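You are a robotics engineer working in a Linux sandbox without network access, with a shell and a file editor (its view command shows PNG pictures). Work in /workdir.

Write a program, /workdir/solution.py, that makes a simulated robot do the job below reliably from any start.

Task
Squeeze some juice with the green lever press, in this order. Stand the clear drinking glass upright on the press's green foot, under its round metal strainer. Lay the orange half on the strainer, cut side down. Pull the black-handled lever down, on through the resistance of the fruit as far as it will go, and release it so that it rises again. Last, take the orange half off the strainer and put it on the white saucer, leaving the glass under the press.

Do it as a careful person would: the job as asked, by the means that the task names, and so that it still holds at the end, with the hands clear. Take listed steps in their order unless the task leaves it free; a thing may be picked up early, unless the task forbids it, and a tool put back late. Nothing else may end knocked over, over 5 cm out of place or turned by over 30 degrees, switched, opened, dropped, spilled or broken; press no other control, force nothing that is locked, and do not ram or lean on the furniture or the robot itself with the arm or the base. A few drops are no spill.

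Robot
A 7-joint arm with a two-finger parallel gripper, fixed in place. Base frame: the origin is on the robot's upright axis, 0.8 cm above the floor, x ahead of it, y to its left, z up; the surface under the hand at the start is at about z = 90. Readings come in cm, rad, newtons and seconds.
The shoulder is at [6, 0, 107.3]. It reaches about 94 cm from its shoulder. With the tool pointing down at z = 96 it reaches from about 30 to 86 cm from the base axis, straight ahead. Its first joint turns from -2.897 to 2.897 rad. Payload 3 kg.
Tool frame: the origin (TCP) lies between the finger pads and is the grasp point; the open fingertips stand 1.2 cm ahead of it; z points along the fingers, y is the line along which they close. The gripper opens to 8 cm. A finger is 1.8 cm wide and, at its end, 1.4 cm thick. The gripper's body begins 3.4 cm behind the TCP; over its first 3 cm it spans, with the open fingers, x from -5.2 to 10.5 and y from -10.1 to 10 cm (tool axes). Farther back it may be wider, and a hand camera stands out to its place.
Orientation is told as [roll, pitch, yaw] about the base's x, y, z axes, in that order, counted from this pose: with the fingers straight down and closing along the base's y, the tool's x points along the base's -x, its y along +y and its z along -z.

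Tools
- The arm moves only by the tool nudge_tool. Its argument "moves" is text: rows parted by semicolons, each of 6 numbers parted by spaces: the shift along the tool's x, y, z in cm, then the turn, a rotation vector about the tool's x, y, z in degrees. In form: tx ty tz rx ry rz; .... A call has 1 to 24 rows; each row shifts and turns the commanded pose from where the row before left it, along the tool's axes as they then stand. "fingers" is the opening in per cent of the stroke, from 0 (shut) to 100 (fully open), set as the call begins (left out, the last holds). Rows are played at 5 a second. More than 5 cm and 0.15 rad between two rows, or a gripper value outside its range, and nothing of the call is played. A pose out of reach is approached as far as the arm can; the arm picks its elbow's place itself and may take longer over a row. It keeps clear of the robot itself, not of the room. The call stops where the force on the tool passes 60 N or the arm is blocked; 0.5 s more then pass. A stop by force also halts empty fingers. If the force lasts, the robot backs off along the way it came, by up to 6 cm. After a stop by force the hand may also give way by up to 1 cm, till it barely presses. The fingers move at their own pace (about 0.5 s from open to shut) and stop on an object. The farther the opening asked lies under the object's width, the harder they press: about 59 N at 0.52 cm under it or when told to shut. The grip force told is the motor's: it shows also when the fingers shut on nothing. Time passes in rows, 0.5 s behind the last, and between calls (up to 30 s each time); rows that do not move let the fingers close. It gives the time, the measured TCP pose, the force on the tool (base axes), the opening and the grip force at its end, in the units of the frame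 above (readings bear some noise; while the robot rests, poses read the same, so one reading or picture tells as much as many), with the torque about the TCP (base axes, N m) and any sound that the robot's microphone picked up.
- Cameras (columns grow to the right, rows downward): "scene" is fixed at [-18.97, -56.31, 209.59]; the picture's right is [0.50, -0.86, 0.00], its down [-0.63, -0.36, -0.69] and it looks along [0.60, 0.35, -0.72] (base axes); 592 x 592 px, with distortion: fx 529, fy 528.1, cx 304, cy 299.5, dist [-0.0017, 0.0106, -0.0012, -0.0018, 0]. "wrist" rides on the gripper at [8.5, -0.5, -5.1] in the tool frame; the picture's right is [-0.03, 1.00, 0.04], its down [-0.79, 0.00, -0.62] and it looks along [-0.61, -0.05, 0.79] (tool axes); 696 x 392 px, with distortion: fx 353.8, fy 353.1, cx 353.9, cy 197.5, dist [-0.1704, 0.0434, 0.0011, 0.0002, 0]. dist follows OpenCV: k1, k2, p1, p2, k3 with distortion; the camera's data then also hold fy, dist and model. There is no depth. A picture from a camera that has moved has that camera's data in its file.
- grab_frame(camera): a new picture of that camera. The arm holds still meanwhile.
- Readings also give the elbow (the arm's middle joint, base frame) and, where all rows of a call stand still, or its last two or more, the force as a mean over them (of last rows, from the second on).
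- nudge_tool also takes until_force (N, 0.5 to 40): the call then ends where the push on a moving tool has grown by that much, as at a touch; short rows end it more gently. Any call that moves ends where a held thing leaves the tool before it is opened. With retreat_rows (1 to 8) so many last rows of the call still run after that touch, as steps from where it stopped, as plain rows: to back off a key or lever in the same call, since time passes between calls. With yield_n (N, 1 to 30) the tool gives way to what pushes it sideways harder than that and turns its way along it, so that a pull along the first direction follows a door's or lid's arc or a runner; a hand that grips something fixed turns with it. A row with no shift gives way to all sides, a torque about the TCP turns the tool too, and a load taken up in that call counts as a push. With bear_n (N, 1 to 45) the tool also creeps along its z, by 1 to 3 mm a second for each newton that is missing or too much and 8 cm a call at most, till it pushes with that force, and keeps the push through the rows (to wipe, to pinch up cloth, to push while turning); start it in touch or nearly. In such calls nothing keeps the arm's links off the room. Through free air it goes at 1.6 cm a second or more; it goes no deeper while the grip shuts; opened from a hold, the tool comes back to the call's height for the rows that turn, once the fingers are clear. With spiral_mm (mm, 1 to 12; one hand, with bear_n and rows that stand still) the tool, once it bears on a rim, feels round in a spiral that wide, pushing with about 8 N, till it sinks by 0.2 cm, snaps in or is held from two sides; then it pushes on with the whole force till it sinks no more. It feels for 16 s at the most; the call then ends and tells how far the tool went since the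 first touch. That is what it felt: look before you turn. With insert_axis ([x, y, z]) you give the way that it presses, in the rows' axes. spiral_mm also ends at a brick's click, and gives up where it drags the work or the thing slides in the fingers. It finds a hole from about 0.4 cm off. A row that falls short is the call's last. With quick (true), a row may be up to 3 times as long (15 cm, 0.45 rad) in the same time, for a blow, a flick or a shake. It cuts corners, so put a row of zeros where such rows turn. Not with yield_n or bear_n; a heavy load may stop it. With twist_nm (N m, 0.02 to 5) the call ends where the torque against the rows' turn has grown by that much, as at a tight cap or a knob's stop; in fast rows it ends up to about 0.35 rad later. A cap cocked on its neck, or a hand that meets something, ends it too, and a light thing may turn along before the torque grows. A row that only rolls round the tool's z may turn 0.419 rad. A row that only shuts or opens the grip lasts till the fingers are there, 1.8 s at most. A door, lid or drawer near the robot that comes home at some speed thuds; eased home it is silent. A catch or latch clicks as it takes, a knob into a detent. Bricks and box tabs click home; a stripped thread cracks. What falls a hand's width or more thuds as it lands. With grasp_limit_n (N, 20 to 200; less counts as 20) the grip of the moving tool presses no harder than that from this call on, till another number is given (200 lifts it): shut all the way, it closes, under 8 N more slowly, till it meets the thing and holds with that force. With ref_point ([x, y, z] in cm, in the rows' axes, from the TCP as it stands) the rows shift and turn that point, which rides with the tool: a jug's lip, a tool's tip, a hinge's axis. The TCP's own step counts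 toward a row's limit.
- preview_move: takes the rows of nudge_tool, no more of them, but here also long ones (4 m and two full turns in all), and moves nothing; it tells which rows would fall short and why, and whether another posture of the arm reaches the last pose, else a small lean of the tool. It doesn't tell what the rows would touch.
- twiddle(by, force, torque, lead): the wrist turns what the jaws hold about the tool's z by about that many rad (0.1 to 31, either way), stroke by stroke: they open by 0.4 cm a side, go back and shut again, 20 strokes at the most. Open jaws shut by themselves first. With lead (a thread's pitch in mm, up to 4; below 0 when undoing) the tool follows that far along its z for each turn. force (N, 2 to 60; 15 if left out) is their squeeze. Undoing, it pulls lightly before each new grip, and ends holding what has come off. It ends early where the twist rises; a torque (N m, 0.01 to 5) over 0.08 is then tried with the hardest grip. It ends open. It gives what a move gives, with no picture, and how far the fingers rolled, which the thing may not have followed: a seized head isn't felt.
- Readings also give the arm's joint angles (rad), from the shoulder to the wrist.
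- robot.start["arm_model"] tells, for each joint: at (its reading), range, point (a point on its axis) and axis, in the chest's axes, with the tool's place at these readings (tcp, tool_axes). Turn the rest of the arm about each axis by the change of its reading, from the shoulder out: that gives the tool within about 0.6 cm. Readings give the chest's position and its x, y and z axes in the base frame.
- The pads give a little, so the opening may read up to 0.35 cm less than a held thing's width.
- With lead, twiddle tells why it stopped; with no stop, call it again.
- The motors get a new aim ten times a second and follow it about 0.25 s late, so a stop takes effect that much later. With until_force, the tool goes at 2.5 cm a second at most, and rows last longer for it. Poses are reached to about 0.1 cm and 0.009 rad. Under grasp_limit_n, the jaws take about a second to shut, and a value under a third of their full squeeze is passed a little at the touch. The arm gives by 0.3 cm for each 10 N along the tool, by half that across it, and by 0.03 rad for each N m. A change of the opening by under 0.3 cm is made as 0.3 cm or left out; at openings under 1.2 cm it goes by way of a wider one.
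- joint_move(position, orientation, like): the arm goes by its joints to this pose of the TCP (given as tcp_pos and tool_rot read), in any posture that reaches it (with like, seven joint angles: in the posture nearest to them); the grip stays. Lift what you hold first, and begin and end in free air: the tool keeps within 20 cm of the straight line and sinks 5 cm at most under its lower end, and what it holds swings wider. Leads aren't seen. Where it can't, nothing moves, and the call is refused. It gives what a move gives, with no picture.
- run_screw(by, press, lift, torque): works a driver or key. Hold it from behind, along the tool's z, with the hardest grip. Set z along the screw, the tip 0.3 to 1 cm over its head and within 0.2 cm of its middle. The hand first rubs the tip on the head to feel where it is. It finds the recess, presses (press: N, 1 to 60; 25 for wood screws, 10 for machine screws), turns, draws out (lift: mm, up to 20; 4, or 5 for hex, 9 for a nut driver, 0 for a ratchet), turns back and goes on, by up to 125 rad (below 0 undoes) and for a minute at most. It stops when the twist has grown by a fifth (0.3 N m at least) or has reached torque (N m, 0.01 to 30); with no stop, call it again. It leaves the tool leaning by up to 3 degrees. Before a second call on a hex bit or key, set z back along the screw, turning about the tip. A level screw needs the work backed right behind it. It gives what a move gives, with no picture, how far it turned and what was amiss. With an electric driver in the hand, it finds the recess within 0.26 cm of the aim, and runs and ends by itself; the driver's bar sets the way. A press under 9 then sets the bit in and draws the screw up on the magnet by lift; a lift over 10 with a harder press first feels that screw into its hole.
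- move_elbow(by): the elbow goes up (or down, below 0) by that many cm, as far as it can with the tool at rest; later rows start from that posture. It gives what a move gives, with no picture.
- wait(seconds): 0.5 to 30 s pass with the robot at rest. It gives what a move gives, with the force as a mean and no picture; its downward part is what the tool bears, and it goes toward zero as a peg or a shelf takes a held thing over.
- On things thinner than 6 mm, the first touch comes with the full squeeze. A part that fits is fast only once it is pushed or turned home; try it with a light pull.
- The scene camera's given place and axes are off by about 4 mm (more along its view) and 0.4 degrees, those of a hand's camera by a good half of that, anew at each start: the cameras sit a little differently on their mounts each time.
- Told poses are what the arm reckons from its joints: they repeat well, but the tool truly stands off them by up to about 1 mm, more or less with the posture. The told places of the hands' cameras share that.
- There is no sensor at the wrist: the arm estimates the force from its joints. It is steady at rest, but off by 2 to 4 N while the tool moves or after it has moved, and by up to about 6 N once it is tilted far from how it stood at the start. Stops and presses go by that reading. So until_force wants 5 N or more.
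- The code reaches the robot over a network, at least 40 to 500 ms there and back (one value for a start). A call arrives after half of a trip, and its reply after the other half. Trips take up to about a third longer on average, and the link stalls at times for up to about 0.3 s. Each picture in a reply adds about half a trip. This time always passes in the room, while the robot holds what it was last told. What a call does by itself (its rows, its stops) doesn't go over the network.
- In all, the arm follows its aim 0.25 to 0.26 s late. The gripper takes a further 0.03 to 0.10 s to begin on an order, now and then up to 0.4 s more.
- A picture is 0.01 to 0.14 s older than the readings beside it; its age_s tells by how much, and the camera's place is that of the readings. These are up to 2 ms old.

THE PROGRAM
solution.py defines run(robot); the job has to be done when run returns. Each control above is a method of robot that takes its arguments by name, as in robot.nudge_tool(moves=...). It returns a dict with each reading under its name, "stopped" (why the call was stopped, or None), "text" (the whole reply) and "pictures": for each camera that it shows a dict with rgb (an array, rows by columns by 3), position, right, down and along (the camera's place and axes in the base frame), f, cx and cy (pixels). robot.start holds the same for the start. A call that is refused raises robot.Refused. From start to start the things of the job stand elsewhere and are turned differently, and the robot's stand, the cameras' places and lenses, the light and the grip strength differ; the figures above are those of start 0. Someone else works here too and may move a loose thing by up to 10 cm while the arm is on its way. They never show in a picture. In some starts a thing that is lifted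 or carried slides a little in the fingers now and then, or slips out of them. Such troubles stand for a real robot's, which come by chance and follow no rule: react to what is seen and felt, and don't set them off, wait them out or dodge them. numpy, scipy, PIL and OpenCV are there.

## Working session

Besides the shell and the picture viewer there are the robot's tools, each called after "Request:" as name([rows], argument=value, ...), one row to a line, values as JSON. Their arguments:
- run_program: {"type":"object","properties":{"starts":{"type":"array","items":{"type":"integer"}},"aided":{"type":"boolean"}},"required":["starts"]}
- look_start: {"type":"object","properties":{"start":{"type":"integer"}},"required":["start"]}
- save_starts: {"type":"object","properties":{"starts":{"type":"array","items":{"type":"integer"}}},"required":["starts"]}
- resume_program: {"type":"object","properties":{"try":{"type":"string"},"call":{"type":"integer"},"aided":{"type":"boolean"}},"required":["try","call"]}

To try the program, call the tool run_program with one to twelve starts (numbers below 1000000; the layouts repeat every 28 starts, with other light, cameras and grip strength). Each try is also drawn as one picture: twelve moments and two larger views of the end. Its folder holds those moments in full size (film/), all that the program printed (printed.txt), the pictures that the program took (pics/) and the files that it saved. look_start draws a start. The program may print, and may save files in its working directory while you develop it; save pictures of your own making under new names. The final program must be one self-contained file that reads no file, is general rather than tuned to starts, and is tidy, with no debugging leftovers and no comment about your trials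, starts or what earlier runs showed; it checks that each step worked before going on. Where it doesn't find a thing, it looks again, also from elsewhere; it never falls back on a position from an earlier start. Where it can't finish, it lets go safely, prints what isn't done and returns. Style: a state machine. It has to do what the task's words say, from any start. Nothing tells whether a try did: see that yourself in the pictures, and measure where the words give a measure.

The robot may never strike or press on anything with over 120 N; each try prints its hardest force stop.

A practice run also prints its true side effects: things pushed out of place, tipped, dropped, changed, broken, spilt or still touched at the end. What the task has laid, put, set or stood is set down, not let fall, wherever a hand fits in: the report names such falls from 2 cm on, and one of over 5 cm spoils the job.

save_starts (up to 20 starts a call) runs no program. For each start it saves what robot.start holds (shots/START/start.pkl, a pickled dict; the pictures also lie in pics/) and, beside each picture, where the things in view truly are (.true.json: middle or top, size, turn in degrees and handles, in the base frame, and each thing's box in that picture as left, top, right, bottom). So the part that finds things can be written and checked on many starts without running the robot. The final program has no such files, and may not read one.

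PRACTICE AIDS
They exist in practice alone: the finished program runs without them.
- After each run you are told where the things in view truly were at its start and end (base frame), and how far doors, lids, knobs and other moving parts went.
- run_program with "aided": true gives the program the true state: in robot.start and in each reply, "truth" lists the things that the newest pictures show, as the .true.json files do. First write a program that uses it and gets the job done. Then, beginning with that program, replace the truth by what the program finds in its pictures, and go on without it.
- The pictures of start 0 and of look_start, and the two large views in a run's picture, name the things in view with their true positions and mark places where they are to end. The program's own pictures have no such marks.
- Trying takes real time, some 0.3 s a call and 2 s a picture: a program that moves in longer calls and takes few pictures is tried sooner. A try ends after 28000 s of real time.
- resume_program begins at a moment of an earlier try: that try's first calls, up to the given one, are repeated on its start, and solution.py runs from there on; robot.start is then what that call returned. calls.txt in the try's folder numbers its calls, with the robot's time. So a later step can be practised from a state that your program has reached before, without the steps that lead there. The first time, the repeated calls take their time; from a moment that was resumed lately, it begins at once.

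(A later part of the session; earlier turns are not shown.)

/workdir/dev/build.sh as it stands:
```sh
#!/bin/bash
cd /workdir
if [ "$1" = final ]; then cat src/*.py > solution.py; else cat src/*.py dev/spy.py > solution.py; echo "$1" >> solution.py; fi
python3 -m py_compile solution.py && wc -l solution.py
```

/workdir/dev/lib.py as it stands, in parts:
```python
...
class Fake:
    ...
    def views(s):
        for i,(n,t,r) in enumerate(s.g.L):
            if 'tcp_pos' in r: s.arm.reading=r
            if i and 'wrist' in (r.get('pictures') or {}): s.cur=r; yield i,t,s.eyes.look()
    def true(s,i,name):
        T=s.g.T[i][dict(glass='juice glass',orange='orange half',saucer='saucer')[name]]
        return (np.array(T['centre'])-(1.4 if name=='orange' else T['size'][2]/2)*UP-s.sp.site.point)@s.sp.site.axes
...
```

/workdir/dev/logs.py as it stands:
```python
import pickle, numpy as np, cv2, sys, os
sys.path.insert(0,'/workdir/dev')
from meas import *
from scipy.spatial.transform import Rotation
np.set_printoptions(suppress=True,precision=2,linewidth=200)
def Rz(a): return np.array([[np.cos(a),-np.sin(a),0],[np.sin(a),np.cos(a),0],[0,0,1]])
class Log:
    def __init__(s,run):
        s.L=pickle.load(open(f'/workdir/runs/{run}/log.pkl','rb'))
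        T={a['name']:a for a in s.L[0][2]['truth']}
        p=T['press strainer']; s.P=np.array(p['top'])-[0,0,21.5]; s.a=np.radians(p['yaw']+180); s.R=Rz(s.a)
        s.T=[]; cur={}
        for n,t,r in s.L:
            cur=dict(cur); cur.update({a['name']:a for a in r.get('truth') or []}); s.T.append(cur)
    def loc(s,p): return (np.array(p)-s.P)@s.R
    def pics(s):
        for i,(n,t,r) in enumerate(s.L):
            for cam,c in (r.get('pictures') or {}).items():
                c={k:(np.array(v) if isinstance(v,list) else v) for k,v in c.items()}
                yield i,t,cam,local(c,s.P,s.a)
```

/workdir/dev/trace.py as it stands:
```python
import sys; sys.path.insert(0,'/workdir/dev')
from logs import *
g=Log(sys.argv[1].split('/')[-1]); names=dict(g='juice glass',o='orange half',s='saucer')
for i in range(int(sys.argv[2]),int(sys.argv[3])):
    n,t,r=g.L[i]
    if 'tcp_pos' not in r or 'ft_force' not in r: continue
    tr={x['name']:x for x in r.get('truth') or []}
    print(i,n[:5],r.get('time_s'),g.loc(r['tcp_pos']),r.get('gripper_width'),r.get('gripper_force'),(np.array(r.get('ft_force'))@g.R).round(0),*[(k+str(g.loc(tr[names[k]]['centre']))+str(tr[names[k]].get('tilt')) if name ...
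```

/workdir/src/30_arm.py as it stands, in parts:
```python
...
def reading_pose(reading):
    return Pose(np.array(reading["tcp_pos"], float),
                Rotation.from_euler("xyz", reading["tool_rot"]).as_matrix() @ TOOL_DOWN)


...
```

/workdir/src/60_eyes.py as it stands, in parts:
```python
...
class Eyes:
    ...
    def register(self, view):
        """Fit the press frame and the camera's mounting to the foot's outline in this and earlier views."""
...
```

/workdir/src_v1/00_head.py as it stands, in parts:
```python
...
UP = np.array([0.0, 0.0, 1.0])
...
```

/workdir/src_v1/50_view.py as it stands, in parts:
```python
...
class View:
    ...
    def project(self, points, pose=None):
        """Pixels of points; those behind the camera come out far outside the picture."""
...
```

```bash
cd /workdir && cat > dev/t1.py <<'E'
from lib import *
ims=[]
for run,lo in (('016_start30',168),('016_start32',235)):
    f=Fake(run); k=0
    for i,t,v in f.views():
        if len(f.eyes.foot_traces)<4: f.eyes.register(v)
        if i<lo: continue
        b=f.true(i,'orange'); p=v.project(b[None]+UP)[0].astype(int)
        if 60<p[0]<636 and 50<p[1]<342 and k<5:
            im=cv2.copyMakeBorder(v.picture['rgb'],100,100,100,100,0)[p[1]:p[1]+200,p[0]:p[0]+200]; ims.append(cv2.resize(im,(280,280))); k+=1
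            print(run,i,t,b)
while len(ims)<10: ims.append(ims[0]*0)
cv2.imwrite('/workdir/v/a.png',np.vstack([np.hstack(ims[:5]),np.hstack(ims[5:])])[...,::-1])
E
cd dev && python3 t1.py; tail -22 ../runs/016_start30/out.txt | cut -c1-160
```

```text
016_start30 173 survey [ 7.93 22.19  0.97]
016_start30 178 survey [ 7.93 22.19  0.97]
016_start30 189 survey [ 7.93 22.19  0.97]
016_start30 198 survey [ 7.93 22.19  0.97]
016_start30 203 survey [ 7.93 22.19  0.97]
016_start32 240 survey [-19.93   3.95   0.83]
016_start32 244 survey [-19.93   3.95   0.83]
016_start32 251 survey [-19.93   3.95   0.83]
016_start32 256 survey [-19.93   3.95   0.83]
016_start32 265 take_orange [-19.93   3.95   0.83]
   [359] measure_glass [ 7.38 10.4 ] [7.4, 7.0, 10.5] traces 4 site [-0.22  0.07  0.03] mount [ 0.26 -0.03  0.01]
   [359] measure_glass [ 7.38 10.4 ] [7.4, 7.0, 10.5] traces 4 site [-0.22  0.07  0.03] mount [ 0.26 -0.03  0.01]
   [359] measure_glass [ 7.38 10.4 ] [7.4, 7.0, 10.5] traces 4 site [-0.22  0.07  0.03] mount [ 0.26 -0.03  0.01]
   [359] measure_glass [ 7.38 10.4 ] [7.4, 7.0, 10.5] traces 4 site [-0.22  0.07  0.03] mount [ 0.26 -0.03  0.01]
   [359] find glass [0.93, 1.0, 0, 0.95] [-0.33 -0.62  1.4 ] err [-0.18  0.28  0.08]
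   [359] find saucer [0.86, 0.88, 0, 0] [15.66 16.7   0.  ] err [-0.47  0.27  0.08]
   [359] find orange [0.81, 0.75, 0, 0.74] [ 9.04 24.55  0.  ] err [ 1.12  2.36 -0.97]
[360] 543s TAKE_ORANGE tcp [ -8.98 -15.98  28.99] h 45 w 8.01 F [-1. -0. -0.]
TAKE_ORANGE: the hand cannot get at the orange
[360] 543s RECOVER tcp [ -8.98 -15.98  28.99] h 45 w 8.01 F [-1. -0. -0.]
[363] 553s SURVEY tcp [-13.93 -20.92  42.02] h 45 w 8.01 F [ 0.  1. -0.]
   [382] measure_glass [ 7.38 10.4 ] [7.4, 7.0, 10.5] traces 4 site [-0.22  0.07  0.03] mount [ 0.26 -0.03  0.01]
   [382] measure_glass [ 7.38 10.4 ] [7.4, 7.0, 10.5] traces 4 site [-0.22  0.07  0.03] mount [ 0.26 -0.03  0.01]
   [382] measure_glass [ 7.38 10.4 ] [7.4, 7.0, 10.5] traces 4 site [-0.22  0.07  0.03] mount [ 0.26 -0.03  0.01]
   [382] measure_glass [ 7.38 10.4 ] [7.4, 7.0, 10.5] traces 4 site [-0.22  0.07  0.03] mount [ 0.26 -0.03  0.01]
   [382] find glass [0.81, 0.99, 0, 0.95] [-0.27 -0.61  1.4 ] err [-0.13  0.29  0.08]
   [382] find saucer [0, 0.85, 0, 0.8] [15.57 16.63  0.  ] err [-0.56  0.21  0.08]
   [382] find orange [0.82, 0.78, 0.76, 0.75] [ 9.49 24.67  0.  ] err [ 1.56  2.47 -0.97]
[383] 574s TAKE_ORANGE tcp [-17.03 -16.01  29.02] h 45 w 8.01 F [-0. -0. -0.]
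TAKE_ORANGE: the hand cannot get at the orange
[383] 574s RECOVER tcp [-17.03 -16.01  29.02] h 45 w 8.01 F [-0. -0. -0.]
Not done: putting the orange half on the saucer.
```

View /workdir/v/a.png

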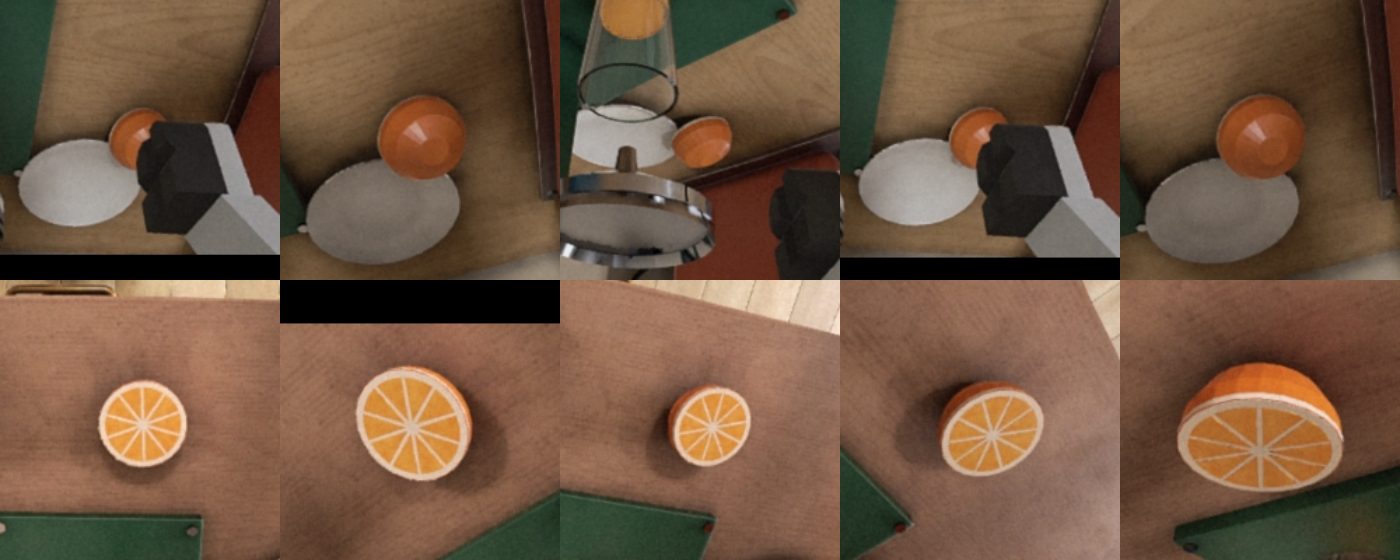

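```bash
cd /workdir && dev/build.sh "EXP=dict(drop='serve_orange',row=3)"
```

```text
1448 solution.py
```

Request:
run_program(starts=[31,39,40,43], aided=true)

```text
start 31: the program ran to its end; ended at 911 s after 567 calls; force stops 0; side effects: orange half on the floor; orange half was dropped, not set down; picture: runs/017_start31/film.png
truly, at the start (base frame, cm): juice glass middle [45.6, 11.4, 94.4], turned 6.0 degrees; foot of the orange press top [37.4, 50.5, 90.6], turned -139.0 degrees; orange half middle [8.7, 52.0, 90.6]; press strainer top [37.4, 50.5, 110.7], turned -139.0 degrees; orange press lever middle [40.1, 52.8, 130.8], turned to -0.0 degrees (shut 0.0, open 68.0); saucer middle [27.0, 65.5, 90.2], turned -140.0 degrees; carbonator clamp lever middle [65.1, 24.3, 124.3], turned to 0.0 degrees (shut 0.0, open 60.0); gas cylinder valve middle [76.4, 22.1, 120.8], turned to 0.0 degrees (shut 0.0, open 90.0); table water bottle middle [66.7, -1.6, 99.2], turned -35.0 degrees; farm milk bottle middle [70.0, -12.5, 97.7], turned -49.0 degrees
truly, at the end (base frame, cm): juice glass middle [37.5, 49.9, 95.8], turned 37.0 degrees; foot of the orange press top [37.4, 50.5, 90.6], turned -139.0 degrees; press strainer top [37.4, 50.5, 110.7], turned -139.0 degrees; orange press lever middle [40.1, 52.8, 130.8], turned to -0.0 degrees (shut 0.0, open 68.0); saucer middle [27.0, 65.5, 90.2], turned -140.0 degrees; nut hopper lid middle [14.8, 89.2, 143.8], turned to -0.0 degrees (shut 0.0, open 100.0); nut mill run key middle [10.3, 75.3, 104.2], slid to -0.0 (shut 0.0, open 0.4)
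truly, parts that move: orange press lever turns from 0 (shut) to 68 (open) degrees: -0 at the start, -0 to 64.6 on the way, -0 at the end; carbonator clamp lever turns from 0 (shut) to 60 (open) degrees: 0 at the start, 0 to 0 on the way, 0 at the end; gas cylinder valve turns from 0 (shut) to 90 (open) degrees: 0 at the start, 0 to 0 on the way, 0 at the end; gas key slides from 0 (shut) to 4 (open) mm: -0 at the start, -0 to -0 on the way, -0 at the end; nut mill run key slides from 0 (shut) to 4 (open) mm: -0 at the start, -0 to -0 on the way, -0 at the end; nut hopper lid turns from 0 (shut) to 100 (open) degrees: -0 at the start, -0 to -0 on the way, -0 at the end; nut butter mill power switch turns from -25 (shut) to 25 (open) degrees: -25 at the start, -25 to -25 on the way, -25 at the end; top label drawer slides from 0 (shut) to 400 (open) mm: 0 at the start, 0 to 0 on the way, 0 at the end
STAGE_GLASS: stopped in row 6: the held thing left the tool; the commanded pose is now the measured one
STAGE_GLASS: the glass has left the fingers
SERVE_ORANGE: stopped: the held thing left the tool (forced)
SERVE_ORANGE: stopped in row 5: the held thing left the tool; the commanded pose is now the measured one
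SURVEY: not found: orange
SURVEY: not found: orange
Not done: putting the orange half on the saucer.

start 39: the program ran to its end; ended at 672 s after 428 calls; force stops 0; side effects: none; picture: runs/017_start39/film.png
truly, at the start (base frame, cm): juice glass middle [63.1, 41.4, 95.5], turned 38.0 degrees; foot of the orange press top [32.3, 65.1, 92.2], turned -89.0 degrees; orange half middle [12.2, 43.9, 92.2]; press strainer top [32.3, 65.1, 112.3], turned -89.0 degrees; orange press lever middle [32.2, 68.7, 132.4], turned to -0.0 degrees (shut 0.0, open 68.0); saucer middle [13.1, 70.7, 91.8], turned -83.0 degrees
truly, at the end (base frame, cm): juice glass middle [32.6, 64.7, 96.9], turned 67.0 degrees; orange half middle [13.1, 70.7, 92.6]; press strainer top [32.3, 65.1, 112.3], turned -89.0 degrees; orange press lever middle [32.2, 68.7, 132.4], turned to -0.0 degrees (shut 0.0, open 68.0); saucer middle [13.0, 70.9, 91.8], turned -83.0 degrees; carbonator clamp lever middle [70.2, 69.9, 125.9], turned to 0.0 degrees (shut 0.0, open 60.0); gas key middle [63.6, 72.5, 101.8], slid to -0.0 (shut 0.0, open 0.4)
truly, parts that move: orange press lever turns from 0 (shut) to 68 (open) degrees: -0 at the start, -0 to 66.7 on the way, -0 at the end; nut mill run key slides from 0 (shut) to 4 (open) mm: -0 at the start, -0 to -0 on the way, -0 at the end; nut butter mill power switch turns from -25 (shut) to 25 (open) degrees: -25 at the start, -25 to -25 on the way, -25 at the end; nut hopper lid turns from 0 (shut) to 100 (open) degrees: -0 at the start, -0 to -0 on the way, -0 at the end; gas key slides from 0 (shut) to 4 (open) mm: -0 at the start, -0 to -0 on the way, -0 at the end; carbonator clamp lever turns from 0 (shut)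 to 60 (open) degrees: 0 at the start, 0 to 0 on the way, 0 at the end; top label drawer slides from 0 (shut) to 400 (open) mm: 0 at the start, 0 to 0 on the way, 0 at the end; gas cylinder valve turns from 0 (shut) to 90 (open) degrees: 0 at the start, 0 to 0 on the way, 0 at the end
SERVE_ORANGE: stopped: the held thing left the tool (forced)
Done: the juice is in the glass under the press, and the orange half is on the saucer.

start 40: the program ran to its end; ended at 749 s after 511 calls; force stops 0; side effects: orange half was let fall 2 cm into its place; picture: runs/017_start40/film.png
truly, at the start (base frame, cm): juice glass middle [30.7, 23.5, 96.1], turned 146.0 degrees; foot of the orange press top [53.1, 33.3, 92.4], turned -180.0 degrees; orange half middle [32.2, 52.6, 92.4]; press strainer top [53.1, 33.3, 112.5], turned -180.0 degrees; orange press lever middle [56.7, 33.4, 132.5], turned to -0.0 degrees (shut 0.0, open 68.0); saucer middle [29.7, 39.6, 91.9], turned 4.0 degrees; carbonator clamp lever middle [57.3, -4.6, 126.1], turned to 0.0 degrees (shut 0.0, open 60.0); gas cylinder valve middle [64.4, -13.6, 122.6], turned to 0.0 degrees (shut 0.0, open 90.0); gas key middle [60.0, 1.9, 102.0], slid to -0.0 (shut 0.0, open 0.4)
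truly, at the end (base frame, cm): juice glass middle [52.7, 33.2, 97.5], turned 107.0 degrees; orange half middle [54.0, 33.4, 113.9]; press strainer top [53.1, 33.3, 112.5], turned -180.0 degrees; orange press lever middle [56.7, 33.4, 132.5], turned to -0.0 degrees (shut 0.0, open 68.0); saucer middle [29.7, 39.6, 91.9], turned 4.0 degrees; nut hopper lid middle [61.0, 77.4, 145.5], turned to -0.0 degrees (shut 0.0, open 100.0); nut mill run key middle [48.5, 69.8, 106.0], slid to -0.0 (shut 0.0, open 0.4)
truly, parts that move: orange press lever turns from 0 (shut) to 68 (open) degrees: -0 at the start, -0 to 66.6 on the way, -0 at the end; carbonator clamp lever turns from 0 (shut) to 60 (open) degrees: 0 at the start, 0 to 0 on the way, 0 at the end; gas cylinder valve turns from 0 (shut) to 90 (open) degrees: 0 at the start, 0 to 0 on the way, 0 at the end; gas key slides from 0 (shut) to 4 (open) mm: -0 at the start, -0 to -0 on the way, -0 at the end; nut mill run key slides from 0 (shut) to 4 (open) mm: -0 at the start, -0 to -0 on the way, -0 at the end; nut hopper lid turns from 0 (shut) to 100 (open) degrees: -0 at the start, -0 to -0 on the way, -0 at the end; top label drawer slides from 0 (shut) to 400 (open) mm: 0 at the start, 0 to 0 on the way, 0 at the end; nut butter mill power switch turns from -25 (shut) to 25 (open) degrees: -25 at the start, -25 to -25 on the way, -25 at the end
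SERVE_ORANGE: stopped: the held thing left the tool (forced)
TAKE_ORANGE: the hand cannot get at the orange
TAKE_ORANGE: the hand cannot get at the orange
TAKE_ORANGE: the hand cannot get at the orange
TAKE_ORANGE: the hand cannot get at the orange
TAKE_ORANGE: the hand cannot get at the orange
TAKE_ORANGE: the hand cannot get at the orange
TAKE_ORANGE: the hand cannot get at the orange
TAKE_ORANGE: the hand cannot get at the orange
TAKE_ORANGE: the hand cannot get at the orange
Not done: putting the orange half on the saucer.

start 43: the program ran to its end; ended at 465 s after 274 calls; force stops 0; side effects: none; picture: runs/017_start43/film.png
truly, at the start (base frame, cm): juice glass middle [56.5, 36.2, 94.9], turned 27.0 degrees; foot of the orange press top [41.1, 44.9, 91.7], turned -138.0 degrees; orange half middle [11.7, 46.4, 91.7]; press strainer top [41.1, 44.9, 111.8], turned -138.0 degrees; orange press lever middle [43.8, 47.3, 131.9], turned to -0.0 degrees (shut 0.0, open 68.0); saucer middle [21.3, 37.2, 91.3], turned -137.0 degrees; carbonator clamp lever middle [69.5, 19.3, 125.4], turned to 0.0 degrees (shut 0.0, open 60.0); table water bottle middle [70.0, -5.8, 100.3], turned -93.0 degrees; gas cylinder valve middle [80.8, 17.4, 121.9], turned to 0.0 degrees (shut 0.0, open 90.0); farm milk bottle middle [75.1, -17.4, 98.8], turned -48.0 degrees
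truly, at the end (base frame, cm): juice glass middle [41.0, 44.2, 96.3], turned 109.0 degrees; orange half middle [21.1, 37.3, 92.1]; press strainer top [41.1, 44.9, 111.8], turned -138.0 degrees; orange press lever middle [43.8, 47.3, 131.9], turned to -0.0 degrees (shut 0.0, open 68.0); saucer middle [21.3, 37.3, 91.3], turned -137.0 degrees; nut mill run key middle [13.5, 69.1, 105.3], slid to -0.0 (shut 0.0, open 0.4); carbonator clamp lever middle [69.5, 19.3, 125.4], turned to 0.0 degrees (shut 0.0, open 60.0); gas key middle [67.2, 26.0, 101.3], slid to -0.0 (shut 0.0, open 0.4)
truly, parts that move: orange press lever turns from 0 (shut) to 68 (open) degrees: -0 at the start, -0 to 66.6 on the way, -0 at the end; carbonator clamp lever turns from 0 (shut) to 60 (open) degrees: 0 at the start, 0 to 0 on the way, 0 at the end; gas cylinder valve turns from 0 (shut) to 90 (open) degrees: 0 at the start, 0 to 0 on the way, 0 at the end; gas key slides from 0 (shut) to 4 (open) mm: -0 at the start, -0 to -0 on the way, -0 at the end; nut mill run key slides from 0 (shut) to 4 (open) mm: -0 at the start, -0 to -0 on the way, -0 at the end; nut hopper lid turns from 0 (shut) to 100 (open) degrees: -0 at the start, -0 to -0 on the way, -0 at the end; nut butter mill power switch turns from -25 (shut) to 25 (open) degrees: -25 at the start, -25 to -25 on the way, -25 at the end; top label drawer slides from 0 (shut) to 400 (open) mm: 0 at the start, 0 to 0 on the way, 0 at the end
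STAGE_GLASS: stopped in row 6: the held thing left the tool; the commanded pose is now the measured one
SERVE_ORANGE: stopped: the held thing left the tool (forced)
Done: the juice is in the glass under the press, and the orange half is on the saucer.
```

```bash
cd /workdir && for r in 31 39 40; do echo == $r; awk '/forced/{p=1} p' runs/017_start$r/out.txt | grep -v "measure_glass\|find glass\|find saucer" | cut -c1-170 | head -$([ $r = 31 ] && echo 24 || echo 12); done
```

```text
== 31
   STOP nudge_tool 664.4 stopped: the held thing left the tool (forced) [0.8, 0.9, 3.9]
SERVE_ORANGE: stopped: the held thing left the tool (forced)
[428] 664s RECOVER tcp [-0.22  0.12 26.71] h -10 w 0.0 F [1. 0. 4.]
[431] 671s SURVEY tcp [-9.07  1.66 36.5 ] h -10 w 8.0 F [0. 0. 1.]
   [447] find orange [0.95, 0, 0, 0] [-1.28 -2.76 21.5 ] err [ 0.06  0.04 -0.25]
[448] 690s TAKE_ORANGE tcp [-13.02 -16.04  29.04] h 45 w 8.0 F [-0. -1.  1.]
   [453] track orange [0.9] [-1.29 -2.61 21.5 ] err [ 0.05  0.19 -0.25]
   [455] track orange [0.89] [-1.42 -2.61 21.5 ] err [-0.08  0.19 -0.25]
   [457] grasp orange tilt 23 6.12 23.6 [-1.34 -2.66 21.95]
[458] 711s SERVE_ORANGE tcp [-1.47 -2.64 23.57] h -0 w 6.12 F [ 2. -2.  2.]
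   STOP nudge_tool 715.8 stopped in row 5: the held thing left the tool; the commanded pose is now t [0.4, -1.5, 2.8]
   SOUND 715.8 thud, thud
SERVE_ORANGE: stopped in row 5: the held thing left the tool; the commanded pose is now the measured one
[460] 716s RECOVER tcp [-9.72 -2.67 27.94] h -0 w 4.09 F [-1. -1.  3.]
   SOUND 717.8 thud, thud
[463] 722s SURVEY tcp [-16.7   -2.67  40.9 ] h -0 w 7.97 F [ 2. -1.  0.]
   [482] find orange [0, 0, 0, 0] MISSED true [-159.15  117.37  -88.95]
   [486] find orange [0, 0, 0, 0, 0] MISSED true [-159.15  117.37  -88.95]
   [490] find orange [0, 0, 0, 0, 0, 0] MISSED true [-159.15  117.37  -88.95]
   [495] find orange [0, 0, 0, 0, 0, 0, 0] MISSED true [-159.15  117.37  -88.95]
   [500] find orange [0, 0, 0, 0, 0, 0, 0, 0] MISSED true [-159.15  117.37  -88.95]
   [506] find orange [0, 0, 0, 0, 0, 0, 0, 0, 0] MISSED true [-159.15  117.37  -88.95]
   [510] find orange [0, 0, 0, 0, 0, 0, 0, 0, 0, 0] MISSED true [-159.15  117.37  -88.95]
SURVEY: not found: orange
== 39
   STOP nudge_tool 579.8 stopped: the held thing left the tool (forced) [1.5, -0.8, 5.6]
SERVE_ORANGE: stopped: the held thing left the tool (forced)
[370] 580s RECOVER tcp [-0.24  0.04 26.25] h -0 w 0.0 F [-1. -1.  6.]
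[373] 587s SURVEY tcp [-9.18 -0.07 36.1 ] h -0 w 7.96 F [ 0. -1. -1.]
   [393] find orange [0.74, 0.76, 0, 0] [-0.62  0.01 21.5 ] err [ 0.09 -0.02  0.07]
[394] 612s TAKE_ORANGE tcp [-13.03 -15.95  29.01] h 45 w 7.96 F [-1. -0. -0.]
   [399] track orange [0.96] [-0.89  0.07 21.5 ] err [-0.17  0.04  0.07]
   [401] track orange [0.97] [-0.89  0.07 21.5 ] err [-0.17  0.04  0.07]
   [403] grasp orange tilt 23 6.1 23.4 [-0.71  0.13 21.53]
[404] 633s SERVE_ORANGE tcp [-0.9   0.12 23.63] h 0 w 6.1 F [-1. -1. -1.]
   [407] track saucer [1.0] [ 5.86 19.03  0.  ] err [-0.26  0.06  0.02]
   [409] track saucer [0.86] [ 5.93 19.03  0.  ] err [-0.2   0.05  0.02]
== 40
   STOP nudge_tool 261.9 stopped: the held thing left the tool (forced) [-0.2, -2.4, -2.1]
SERVE_ORANGE: stopped: the held thing left the tool (forced)
[171] 262s RECOVER tcp [-0.33  0.1  26.55] h -0 w 0.0 F [-0. -2. -2.]
[174] 268s SURVEY tcp [-9.37  0.06 36.48] h -0 w 8.01 F [-1. -2. -1.]
   [195] find orange [0, 0, 0, 0] MISSED true [ 1.25 -0.25 21.55]
   [200] find orange [0, 0, 0, 0, 0] MISSED true [ 1.25 -0.25 21.55]
   [204] find orange [0, 0, 0, 0, 0, 0] MISSED true [ 1.25 -0.25 21.55]
   [208] find orange [0, 0, 0, 0, 0, 0, 0] MISSED true [ 1.25 -0.25 21.55]
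   [212] find orange [0, 0, 0, 0, 0, 0, 0, 0.78] [ 0.83 -0.03 21.5 ] err [-0.42  0.22 -0.05]
[213] 317s TAKE_ORANGE tcp [-13.    -0.02  33.06] h -0 w 8.01 F [-1. -3. -0.]
TAKE_ORANGE: the hand cannot get at the orange
[213] 317s RECOVER tcp [-13.    -0.02  33.06] h -0 w 8.01 F [-1. -3. -0.]
```

```bash
cd /workdir && cat > dev/t3.py <<'E'
from lib import *
for run in [r.split('/')[-1] for p in sys.argv[1:] for r in sorted(glob.glob('/workdir/runs/'+p+'*'))]:
    g=Log(run); o=[]; last=None
    for i,(n,t,r) in enumerate(g.L):
        if 'orange' in t and r.get('gripper_force',0)>5 and n!='grab_frame':
            if last!=t and t=='take_orange': o.append('|')
            p=reading_pose(r); c=(np.array(g.T[i]['orange half']['centre'])-p.point)@p.axes
            o.append(f"{r['gripper_width']:.2f}"); last=t
    print(run[:3],run[9:],*o)
E
cd dev; python3 t3.py 014 015 017; python3 trace.py 017_start31 455 461 o
```

```text
014 0 | 6.14 6.05 6.05 6.05 6.05 6.05 | 6.12 6.05 6.05 6.05 6.05 6.05 6.05 6.05
014 13 | 6.08 6.06 6.06 6.06 6.06 6.06 | 6.06 6.06 6.06 6.06 6.06 6.06 6.06 6.03
014 16 | 6.10 6.08 6.08 6.08 6.08 6.08 | 6.10 6.08 6.08 6.08 6.08 6.08 6.08 6.08 6.08
014 21 | 6.02 6.00 6.00 6.00 6.00 6.00 | 6.04 6.04 6.04 6.04 6.04 6.04 6.04 6.04 6.04
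014 24 | 6.10 6.08 6.08 6.08 6.08 6.08 | 6.19 6.16 6.16 6.16 6.16 6.16 6.16 6.16 6.66 6.55
014 25 | 5.98 5.98 5.96 5.96 5.96 5.96 | 6.00 5.98 5.98 5.98 5.98 5.98 5.98 5.98
014 5 | 6.07 6.06 6.06 6.06 6.06 6.06 | 6.08 6.07 6.07 6.07 6.07 6.07 6.07 6.07 6.06
014 7 | 6.11 6.11 6.11 6.11 6.11 6.11 | 6.11 6.11 6.11 6.11 6.11 6.11 6.11 6.11
015 1 | 6.04 6.00 6.00 6.00 6.00 6.00 6.00 | 6.04 6.04 6.04 6.04 6.04 6.04 6.04 6.02 6.00
015 14 | 6.10 6.10 6.10 6.10 6.10 6.10 6.10 | 6.10 6.10 6.10 6.10 6.10 6.10 6.10 6.10 6.10
015 17 | 6.12 6.12 6.12 6.12 6.12 6.12 6.12 | 6.12 6.12 6.12 6.12 6.12 6.12 6.12 6.12 6.12
015 19 | 6.02 6.02 6.02 6.02 6.02 6.02 6.02 | 6.05 6.02 6.02 6.02 6.02 6.02 6.02 6.02 6.02
015 20 | 6.18 6.16 6.16 6.16 6.16 6.16 6.16 | 6.18 6.18 6.18 6.18 6.18 6.18 6.18 6.18 6.18
015 23 | 6.05 6.08 6.05 6.05 6.05 6.05 6.05 | 6.08 6.05 6.05 6.05 6.05 6.05 6.05 6.05 6.05 6.05
015 26 | 6.06 6.06 6.06 6.06 6.06 6.06 6.06 | 6.08 6.06 6.06 6.06 6.06 6.06 6.06 6.06 6.06
015 27 | 6.21 6.06 6.03 6.03 6.03 6.03 6.03 | 6.21 6.18 6.18 6.18 6.18 6.18 6.18 6.06 6.06
015 3 | 6.07 6.04 6.04 6.04 6.04 6.04 6.04 | 6.04 6.04 6.04 6.04 6.04 6.04 6.04 6.04 6.04
015 4 | 6.08 6.06 6.06 6.06 6.06 6.06 6.06 | 6.10 6.10 6.10 6.10 6.10 6.10 6.10 6.10 6.10
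017 31 | 6.12 6.12 6.12 6.12 6.12 6.12 6.12 | 6.15 0.00 | 6.12 6.12
017 39 | 6.04 6.02 6.02 6.02 6.02 6.02 5.95 | 6.06 0.00 | 6.10 6.10 6.10 6.10 6.10 6.10 6.10 6.10 6.10
017 40 | 6.23 6.23 6.23 6.23 6.23 6.23 6.23 | 6.23 0.00
017 43 | 6.09 6.08 6.08 6.08 6.08 6.08 6.08 | 6.10 3.08 | 6.12 6.12 6.09 6.09 6.09 6.09 6.09 6.09 6.09
456 nudge 708.3 [-1.73 -2.58 23.31] 8.0 0.1 [ 2. -1.  2.] o[-1.58 -2.73 22.9 ]None 
457 nudge 711.3 [-1.72 -2.57 23.32] 6.12 23.6 [ 2. -2.  2.] o[-1.59 -2.59 23.1 ]None 
458 nudge 713.7 [-1.76 -2.6  26.35] 6.12 23.3 [ 2. -0. -0.] o[-1.66 -2.67 26.1 ]None 
459 nudge 715.8 [-9.97 -2.57 27.69] 4.09 0.1 [-1. -1.  3.] o[-65.95   4.46 -11.4 ]None 
460 nudge 717.8 [-9.98 -2.58 27.71] 7.97 0.0 [-1. -1.  3.] o[-168.13  115.55  -86.5 ]None 
```

```bash
cd /workdir && cat > dev/t3.py <<'E'
from lib import *
rows=[]
for run in [r.split('/')[-1] for p in sys.argv[1:] for r in sorted(glob.glob('/workdir/runs/'+p+'*'))]:
    try: g=Log(run)
    except Exception as e: continue
    was=False
    for i,(n,t,r) in enumerate(g.L):
        if 'tcp_pos' not in r or 'orange half' not in g.T[i]: continue
        p=reading_pose(r); T=g.T[i]['orange half']; d=p.point-np.array(T['centre'])
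        now=r['gripper_force']>5 and np.linalg.norm(d)<3 and r['gripper_width']>4
        if now and not was:
            c=np.array(T.get('corners',np.zeros((4,3)))); rows.append((d[2]+1.4,r['gripper_width'],r['gripper_force'],np.degrees(np.arccos(-p.axes[2,2])),np.hypot(*d[:2]),np.linalg.norm(c[0]-c[2]),int(run[:3]),int(run[9:].split('_')[0])))
        was=now
rows=np.array(sorted(rows)); print(rows[np.r_[0:10,10:len(rows)-6:8,len(rows)-6:len(rows)]])
E
cd dev; python3 t3.py 00 01; ls ../runs | cut -c1-3 | uniq -c | tr '\n' ' '
```

```text
[[ 1.47  6.25 19.6  23.09  0.07  7.27 12.    2.  ]
 [ 1.49  6.1  24.   23.21  0.38  7.23 14.   24.  ]
 [ 1.5   6.27 20.2  22.92  0.14  7.22 12.    2.  ]
 [ 1.59  6.21 20.6  23.21  0.25  7.22 15.   27.  ]
 [ 1.59  6.19 21.6  22.98  0.51  7.22 14.   24.  ]
 [ 1.61  6.15 23.3  22.92  0.1   7.32 17.   31.  ]
 [ 1.62  6.12 23.6  23.09  0.13  7.4  17.   31.  ]
 [ 1.62  6.12 23.7  22.92  0.06  7.36 17.   31.  ]
 [ 1.63  6.02 26.4  22.98  0.12  7.2  15.   19.  ]
 [ 1.64  6.12 23.4  22.98  0.05  7.32 16.   31.  ]
 [ 1.65  6.06 23.9  22.8   0.1   7.08 15.   26.  ]
 [ 1.71  6.02 26.9  22.98  0.25  7.22 14.   21.  ]
 [ 1.75  6.19 21.6  23.09  0.06  7.34 16.   10.  ]
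 [ 1.78  6.1  23.5  22.92  0.3   7.26 14.   16.  ]
 [ 1.81  6.06 24.5  22.92  0.6   7.42 14.   13.  ]
 [ 1.84  6.1  23.7  23.09  0.33  7.21 13.    5.  ]
 [ 1.87  6.12 22.4  23.03  0.02  7.31 10.    6.  ]
 [ 1.88  6.11 22.1  23.15  0.56  7.13 14.    7.  ]
 [ 1.9   6.07 23.7  23.09  0.45  7.14 13.    9.  ]
 [ 1.94  6.2  20.6  22.98  0.13  7.21  9.    2.  ]
 [ 1.96  6.15 21.6  23.15  0.03  7.17 16.   30.  ]
 [ 2.05  6.04 23.2  22.8   0.01  7.27 17.   39.  ]
 [ 2.06  6.19 18.5  22.98  0.06  7.38 16.   29.  ]
 [ 2.06  6.23 18.6  23.09  0.04  7.08 16.   29.  ]
 [ 2.09  6.06 23.3  22.98  0.29  7.36 17.   39.  ]
 [ 2.1   6.1  23.4  23.03  0.19  7.32 17.   39.  ]
 [ 2.22  6.05 23.4  22.98  0.2   7.3   9.    6.  ]]
      1 003       1 004       1 005       1 006       1 007       1 008      12 009       4 010       1 011       1 012       8 013       8 014      10 015       6 016       4 017 
```

```bash
cd /workdir && grep -l "left the tool" runs/01[3-7]*/out.txt | while read f; do echo $f; grep -B3 "left the tool;" $f | grep -v "measure\|find\|track\|walls\|^[A-Z]" | cut -c1-150 | head -12; done 2>&1 | head -70
```

```text
runs/013_start1/out.txt
   [33] grasp glass tilt 32 6.46 36.4 [-17.52 -26.83   0.12]
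[34] 49s STAGE_GLASS tcp [-17.68 -27.42   8.83] h 80 w 6.46 F [-1. -0.  3.]
   STOP nudge_tool 53.3 stopped in row 7: the held thing left the tool; the commanded pose is now t [-1.1, -0.3, 2.0]
runs/015_start3/out.txt
   [41] grasp glass tilt 32 6.6 38.9 [-19.21 -34.91  -0.03]
[42] 60s STAGE_GLASS tcp [-18.97 -35.45   8.7 ] h 120 w 6.6 F [-0. -3.  0.]
   STOP nudge_tool 63.4 stopped in row 4: the held thing left the tool; the commanded pose is now t [2.9, -0.1, 0.4]
runs/016_start10/out.txt
runs/016_start28/out.txt
runs/016_start29/out.txt
runs/016_start30/out.txt
runs/016_start31/out.txt
runs/016_start32/out.txt
runs/017_start31/out.txt
   [35] grasp glass tilt 32 6.58 44.5 [-19.27 -35.12   0.25]
[36] 52s STAGE_GLASS tcp [-18.97 -35.59   8.78] h 120 w 6.58 F [ 1. -1. -0.]
   STOP nudge_tool 57.1 stopped in row 6: the held thing left the tool; the commanded pose is now t [-0.2, -0.3, -0.6]
--
   [457] grasp orange tilt 23 6.12 23.6 [-1.34 -2.66 21.95]
[458] 711s SERVE_ORANGE tcp [-1.47 -2.64 23.57] h -0 w 6.12 F [ 2. -2.  2.]
   STOP nudge_tool 715.8 stopped in row 5: the held thing left the tool; the commanded pose is now t [0.4, -1.5, 2.8]
   SOUND 715.8 thud, thud
runs/017_start39/out.txt
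runs/017_start40/out.txt
runs/017_start43/out.txt
   [37] grasp glass tilt 32 6.71 37.6 [  5.78 -16.56   0.08]
[38] 59s STAGE_GLASS tcp [  5.26 -16.67   7.44] h 10 w 6.71 F [ 1.  0. -1.]
   STOP nudge_tool 63.3 stopped in row 6: the held thing left the tool; the commanded pose is now t [4.7, 0.1, -1.9]
```

```bash
cd /workdir/dev; cat trace.py; python3 trace.py 017_start31 35 40 g; python3 trace.py 017_start43 37 42 g; python3 trace.py 015_start3 41 46 g;  python3 trace.py 013_start1 33 38 g; sed -n 34,40p ../runs/017_start31/calls.txt | cut -c1-200;  sed -n 457,461p ../runs/017_start31/calls.txt | cut -c1-200; ls ../runs/017_start31
```

```text
import sys; sys.path.insert(0,'/workdir/dev')
from logs import *
g=Log(sys.argv[1].split('/')[-1]); names=dict(g='juice glass',o='orange half',s='saucer')
for i in range(int(sys.argv[2]),int(sys.argv[3])):
    n,t,r=g.L[i]
    if 'tcp_pos' not in r or 'ft_force' not in r: continue
    tr={x['name']:x for x in r.get('truth') or []}
    print(i,n[:5],r.get('time_s'),g.loc(r['tcp_pos']),r.get('gripper_width'),r.get('gripper_force'),(np.array(r.get('ft_force'))@g.R).round(0),*[(k+str(g.loc(tr[names[k]]['centre']))+str(tr[names[k]].get('tilt')) if names[k] in tr else '-') for k in sys.argv[4]],(r['stopped'] or '')[:int(sys.argv[5]) if len(sys.argv)>5 else 0])
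35 nudge 52.5 [-19.37 -35.44   8.53] 6.58 44.5 [ 1. -1. -0.] g[-19.67 -34.97   5.2 ]0 
36 nudge 55.2 [-19.39 -35.49  12.07] 6.58 44.0 [ 0. -1. -2.] g[-19.67 -34.97   8.7 ]0 
37 nudge 57.1 [-14.06 -28.28  11.94] 0.0 34.1 [-0. -0. -1.] g[-16.99 -30.68   5.2 ]0 
38 nudge 59.1 [-14.09 -28.3   11.98] 8.0 0.2 [-1. -1. -0.] g[-16.99 -30.68   5.2 ]0 
39 nudge 61.5 [-14.01 -28.82  15.97] 8.0 0.0 [-0.  0. -1.] g[-16.99 -30.68   5.2 ]0 
37 nudge 59.0 [  5.09 -16.6    7.31] 6.71 37.6 [ 1.  0. -1.] g[  5.61 -16.49   4.6 ]0 
38 nudge 61.3 [  5.09 -16.63  10.78] 6.71 37.5 [ 1. -2. -4.] g[  5.54 -16.56   8.1 ]0 
39 nudge 63.3 [  2.26 -14.47  10.93] 4.35 0.1 [ 4. -3. -2.] g[  2.57 -15.23   4.6 ]0 
40 nudge 65.1 [  2.26 -14.44  10.92] 8.0 0.1 [ 4. -2. -2.] g[  2.57 -15.23   4.6 ]0 
41 nudge 67.5 [  1.84 -14.78  14.92] 8.0 0.0 [ 2. -1. -2.] g[  2.57 -15.23   4.6 ]0 
41 nudge 60.5 [-19.16 -35.35   8.73] 6.6 38.9 [-0. -3.  0.] g[-19.4  -34.81   5.2 ]0 
42 nudge 63.4 [-19.12 -35.36  12.2 ] 5.35 0.0 [ 2. -2.  0.] g[-19.45 -35.03   5.2 ]0 
43 nudge 65.1 [-19.12 -35.36  12.2 ] 7.95 0.0 [ 2. -2.  0.] g[-19.45 -35.03   5.2 ]0 
44 nudge 67.4 [-18.88 -35.82  16.17] 7.95 0.1 [-1. -3.  1.] g[-19.45 -35.03   5.2 ]0 
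45 nudge 69.3 [-15.73 -41.49  25.19] 7.95 0.1 [ 0. -2.  0.] g[-19.45 -35.03   5.2 ]0 
33 nudge 49.2 [-17.52 -27.62   8.71] 6.46 36.4 [-1. -0.  3.] g[-17.37 -27.02   5.2 ]0 
34 nudge 51.1 [-17.56 -27.59  12.14] 6.46 36.6 [ 1.  1. -0.] g[-17.37 -26.92   8.7 ]1 
35 nudge 53.3 [-10.28 -16.91  12.24] 2.96 0.0 [-1. -0.  2.] g[-12.71 -19.86   5.2 ]0 
36 nudge 55.3 [-10.25 -16.93  12.25] 7.96 0.0 [-2.  2.  1.] g[-12.71 -19.86   5.2 ]0 
37 nudge 57.6 [-10.47 -17.4   16.3 ] 7.96 0.1 [-1.  2.  2.] g[-12.71 -19.86   5.2 ]0 
34 50.2 s nudge_tool
35 52.5 s nudge_tool
36 55.2 s nudge_tool
37 57.1 s nudge_tool
38 59.1 s nudge_tool
39 61.5 s nudge_tool
40 62.6 s nudge_tool
457 704.2 s grab_frame
458 708.3 s nudge_tool
459 711.3 s nudge_tool
460 713.7 s nudge_tool
461 715.8 s nudge_tool
calls.txt
film
film.png
log.pkl
out.txt
pics
printed.txt
solution.py
```

```bash
cd /workdir; grep "^\[\|^[A-Z]" runs/017_start31/out.txt | cut -c1-100 | head -24;  grep "^\[\|^[A-Z]" runs/017_start39/out.txt | cut -c1-100 | head -16
```

```text
[1] 0s FIND_PRESS tcp [ 57.28  -2.27 130.54] h -0 w 8.0 F [0. 0. 0.]
[1] 0s SURVEY tcp [-16.35 -54.21  40.54] h -39 w 8.0 F [0. 0. 0.]
[22] 24s TAKE_GLASS tcp [-13.09 -16.24  28.8 ] h 45 w 8.0 F [-1. -0.  1.]
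[36] 52s STAGE_GLASS tcp [-18.97 -35.59   8.78] h 120 w 6.58 F [ 1. -1. -0.]
STAGE_GLASS: stopped in row 6: the held thing left the tool; the commanded pose is now the measured 
[38] 57s RECOVER tcp [-13.69 -28.4   12.19] h 108 w 0.0 F [-0. -0. -1.]
[41] 63s SURVEY tcp [-12.66 -31.71  18.72] h 108 w 8.0 F [ 1. -0. -1.]
[64] 91s TAKE_GLASS tcp [-13.02 -16.    28.98] h 45 w 8.0 F [-1.  0.  2.]
[76] 116s STAGE_GLASS tcp [-16.9  -31.44   8.76] h 80 w 6.58 F [ 1.  0. -0.]
STAGE_GLASS: the glass has left the fingers
[77] 119s RECOVER tcp [-16.9  -31.38  12.26] h 80 w 6.7 F [ 1. -0. -0.]
[80] 125s SURVEY tcp [-18.1  -38.4   25.19] h 80 w 8.0 F [ 1. -0. -0.]
[104] 155s TAKE_GLASS tcp [-13.01 -16.02  29.01] h 45 w 8.0 F [-1. -1.  1.]
[117] 180s STAGE_GLASS tcp [-14.22 -32.     8.78] h 50 w 6.58 F [ 1. -1.  1.]
[124] 198s SLIDE_GLASS tcp [-1.29 -7.33 10.45] h 80 w 6.58 F [ 1. -0. -1.]
[130] 211s INSPECT tcp [ -1.82 -10.36  20.42] h 80 w 8.0 F [ 2. -0. -2.]
[139] 222s TAKE_ORANGE tcp [-13.    -0.01  33.09] h -0 w 8.0 F [-0. -0.  2.]
[150] 239s LOAD_ORANGE tcp [-20.61  19.95   2.07] h 10 w 6.12 F [0. 1. 1.]
[161] 264s INSPECT tcp [-7.76  4.4  34.59] h -30 w 8.0 F [-0. -0.  1.]
[165] 268s HOOK_LEVER tcp [-13.03   0.02  33.12] h -0 w 8.0 F [ 0. -0.  1.]
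[176] 288s PULL_LEVER tcp [-2.67  2.04 59.61] h -85 w 1.3 F [ 3. -1. -1.] angle -0.0
[406] 617s RELEASE_LEVER tcp [-24.06  -0.37  27.7 ] h -0 w 1.3 F [  2. -16.  54.] angle 64.1
[411] 632s INSPECT tcp [-2.01 -6.9  59.88] h -85 w 8.0 F [ 1.  2. -2.]
[418] 641s TAKE_ORANGE tcp [-13.01   0.04  33.07] h 0 w 8.0 F [ 1. -0.  1.]
[1] 0s FIND_PRESS tcp [ 57.04   5.22 130.63] h -0 w 8.0 F [0. 0. 0.]
[1] 0s SURVEY tcp [-61.69 -22.87  40.63] h -92 w 8.0 F [0. 0. 0.]
[25] 31s TAKE_GLASS tcp [-13.2  -15.89  28.97] h 45 w 8.0 F [-0. -0.  0.]
[35] 54s STAGE_GLASS tcp [-25.17 -30.5    7.9 ] h 20 w 6.99 F [-1. -1. -2.]
[42] 73s SLIDE_GLASS tcp [-4.92 -5.79  9.69] h 50 w 7.03 F [-1. -2. -1.]
[48] 86s INSPECT tcp [-6.79 -7.99 19.64] h 50 w 8.0 F [-1. -2. -1.]
[55] 95s TAKE_ORANGE tcp [-13.01  -0.02  33.09] h 0 w 8.0 F [-0. -0.  0.]
[65] 112s LOAD_ORANGE tcp [-20.63  20.5    2.08] h 40 w 6.04 F [ 0. -1. -0.]
[76] 136s INSPECT tcp [-7.18 -0.11 37.43] h -0 w 7.94 F [ 0. -0.  0.]
[79] 139s HOOK_LEVER tcp [-12.99  -0.01  33.13] h 0 w 7.94 F [-0. -0. -1.]
[89] 158s PULL_LEVER tcp [-1.61 -1.77 59.97] h 122 w 1.33 F [ 4. -0. -0.] angle 0.2
[350] 534s RELEASE_LEVER tcp [-24.17   0.12  26.12] h -0 w 1.33 F [-6.  1. 55.] angle 66.7
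[355] 549s INSPECT tcp [-5.75  6.01 58.  ] h 122 w 8.0 F [ 3. -1. -2.]
[361] 557s TAKE_ORANGE tcp [-13.03  -0.    33.14] h -0 w 8.0 F [-0. -0. -1.]
[369] 571s SERVE_ORANGE tcp [-0.2  -0.04 23.62] h -0 w 6.06 F [-0. -1. -1.]
SERVE_ORANGE: stopped: the held thing left the tool (forced)
```

```bash
cd /workdir/dev; python3 trace.py 017_start31 74 80 g 60; python3 trace.py 017_start39 89 104 "" 60; python3 trace.py 017_start39 200 206 "" 60;  python3 trace.py 017_start39 340 351 "" 60; diff <(sed -n '/def pull_lever/,/return State.RELEASE/p' ../src_v1/70_job.py) <(sed -n '/def pull_lever/,/return State.RELEASE/p' ../src/70_job.py); grep -h "PULL_LEVER\|RELEASE_LEVER" ../runs/015*/out.txt | cut -c1-12 | paste - - | tr '\n' ';'
```

```text
74 nudge 113.8 [-17.29 -31.28   8.49] 8.0 0.0 [ 1. -0. -0.] g[-16.99 -30.68   5.2 ]0 
75 nudge 116.1 [-17.28 -31.3    8.51] 6.58 44.0 [ 1.  0. -0.] g[-17.13 -30.69   5.2 ]0 
76 nudge 118.8 [-17.29 -31.24  12.01] 6.7 0.3 [ 1. -0. -0.] g[-14.37 -31.77   5.9 ]29 
77 nudge 120.7 [-17.28 -31.28  11.97] 8.0 0.0 [-0. -0. -1.] g[-14.02 -31.67   5.2 ]0 
78 nudge 123.1 [-17.36 -31.76  15.96] 8.0 0.1 [ 0.  0. -1.] g[-14.02 -31.67   5.2 ]0 
79 nudge 125.0 [-18.51 -38.26  24.94] 8.0 0.0 [ 1. -0. -0.] g[-14.02 -31.67   5.2 ]0 
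89 nudge 163.3 [-19.57  -1.07  45.26] 1.39 3.1 [8. 5. 8.] 
90 nudge 167.2 [-24.18   0.14  31.49] 1.33 0.0 [ 5.  5. 10.] 
91 nudge 168.6 [-24.18   0.14  31.49] 1.33 0.0 [ 5.  4. 11.] 
92 nudge 170.6 [-24.29   0.09  30.48] 1.33 0.0 [ 2.  5. 12.] 
93 nudge 172.6 [-24.38   0.12  29.46] 1.33 0.0 [ 3.  3. 13.] 
94 nudge 174.5 [-24.36   0.11  28.65] 1.33 0.0 [ 3.  2. 21.] 
95 nudge 176.5 [-24.34   0.1   27.97] 1.33 0.1 [-1.  3. 28.] 
96 nudge 178.5 [-24.3    0.09  27.25] 1.33 0.1 [ 2.  2. 36.] 
97 nudge 180.2 [-24.28   0.08  26.82] 1.33 0.1 [ 2.  1. 47.] 
98 nudge 181.8 [-24.25   0.07  26.57] 1.33 0.1 [-0.  1. 50.] 
99 nudge 183.2 [-24.22   0.09  26.52] 1.33 0.1 [ 1. -0. 53.] 
100 nudge 184.6 [-24.23   0.11  26.43] 1.33 0.0 [ 1.  0. 53.] 
101 nudge 186.0 [-24.23   0.11  26.43] 1.33 0.0 [ 1. -0. 53.] 
102 nudge 187.3 [-24.23   0.11  26.4 ] 1.33 0.0 [ 1. -0. 54.] 
103 nudge 188.7 [-24.23   0.11  26.39] 1.33 0.0 [ 1. -0. 54.] 
200 nudge 322.1 [-24.24   0.07  26.3 ] 1.33 0.1 [-2.  3. 54.] 
201 nudge 323.5 [-24.24   0.07  26.34] 1.33 0.0 [ 1.  1. 53.] 
202 nudge 324.9 [-24.24   0.07  26.28] 1.33 0.0 [-2.  3. 53.] 
203 nudge 326.3 [-24.25   0.07  26.29] 1.33 0.0 [ 0.  1. 54.] 
204 nudge 327.6 [-24.25   0.07  26.29] 1.33 0.0 [ 0.  1. 54.] 
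205 nudge 329.0 [-24.25   0.07  26.29] 1.33 0.1 [ 0.  1. 54.] 
340 nudge 514.7 [-24.25   0.08  26.24] 1.33 0.1 [-5.  1. 54.] 
341 nudge 516.0 [-24.25   0.08  26.24] 1.33 0.0 [-5.  1. 54.] 
342 nudge 517.4 [-24.25   0.09  26.28] 1.33 0.1 [-1.  0. 52.] 
343 nudge 518.8 [-24.25   0.08  26.22] 1.33 0.1 [-6.  1. 53.] 
344 nudge 520.2 [-24.26   0.08  26.23] 1.33 0.2 [-1.  1. 54.] 
345 nudge 521.5 [-24.26   0.08  26.23] 1.33 0.1 [-1.  1. 54.] 
346 nudge 522.9 [-24.25   0.06  26.19] 1.33 0.0 [-6.  1. 55.] 
347 nudge 527.7 [-24.25   0.06  26.19] 1.33 0.0 [-5.  1. 56.] 
348 nudge 529.1 [-24.25   0.06  26.19] 1.33 0.1 [-6.  1. 56.] 
349 nudge 533.8 [-24.25   0.06  26.19] 1.33 0.1 [-6.  1. 55.] 
350 nudge 539.4 [-19.36  -1.14  45.35] 1.35 0.7 [7. 4. 9.] 
3,4c3,4
<         angle = 59 * DEG
<         self.swing_lever(angle)
---
>         self.swing_lever(LEVER_TRAVEL - 9 * DEG)
>         force = SQUEEZE_FORCE
7,8c7,10
<             while (lack := SQUEEZE_FORCE - np.linalg.norm(self.arm.force)) > 1 and angle < LEVER_TRAVEL + 6 * DEG:
<                 angle += np.clip(lack / 12, 0.2, 2.0) * DEG
---
>             while (lack := force - np.linalg.norm(self.arm.force)) > 1.5:
>                 angle = lever_angle(self.arm.aimed_pose) + np.clip(lack / 12, 0.15, 2.0) * DEG
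>                 if angle > LEVER_TRAVEL + 6 * DEG:
>                     raise Setback("the lever is not felt to bear on anything")
10,11c12,13
<                     break
<             self.pulled |= lever_angle(self.arm.pose) > LEVER_TRAVEL - 6 * DEG and lack < 8
---
>                     force -= 2
>             self.pulled |= lever_angle(self.arm.pose) > LEVER_TRAVEL - 6 * DEG
[92] 159s PU	[107] 197s R;[99] 148s PU	[115] 185s R;[95] 149s PU	[111] 186s R;[91] 137s PU	[105] 172s R;[96] 157s PU	[110] 191s R;[89] 150s PU	[104] 187s R;[88] 136s PU	[102] 170s R;[98] 154s PU	[112] 188s R;[145] 230s P	[160] 266s R;[92] 176s PU	[106] 215s R;
```

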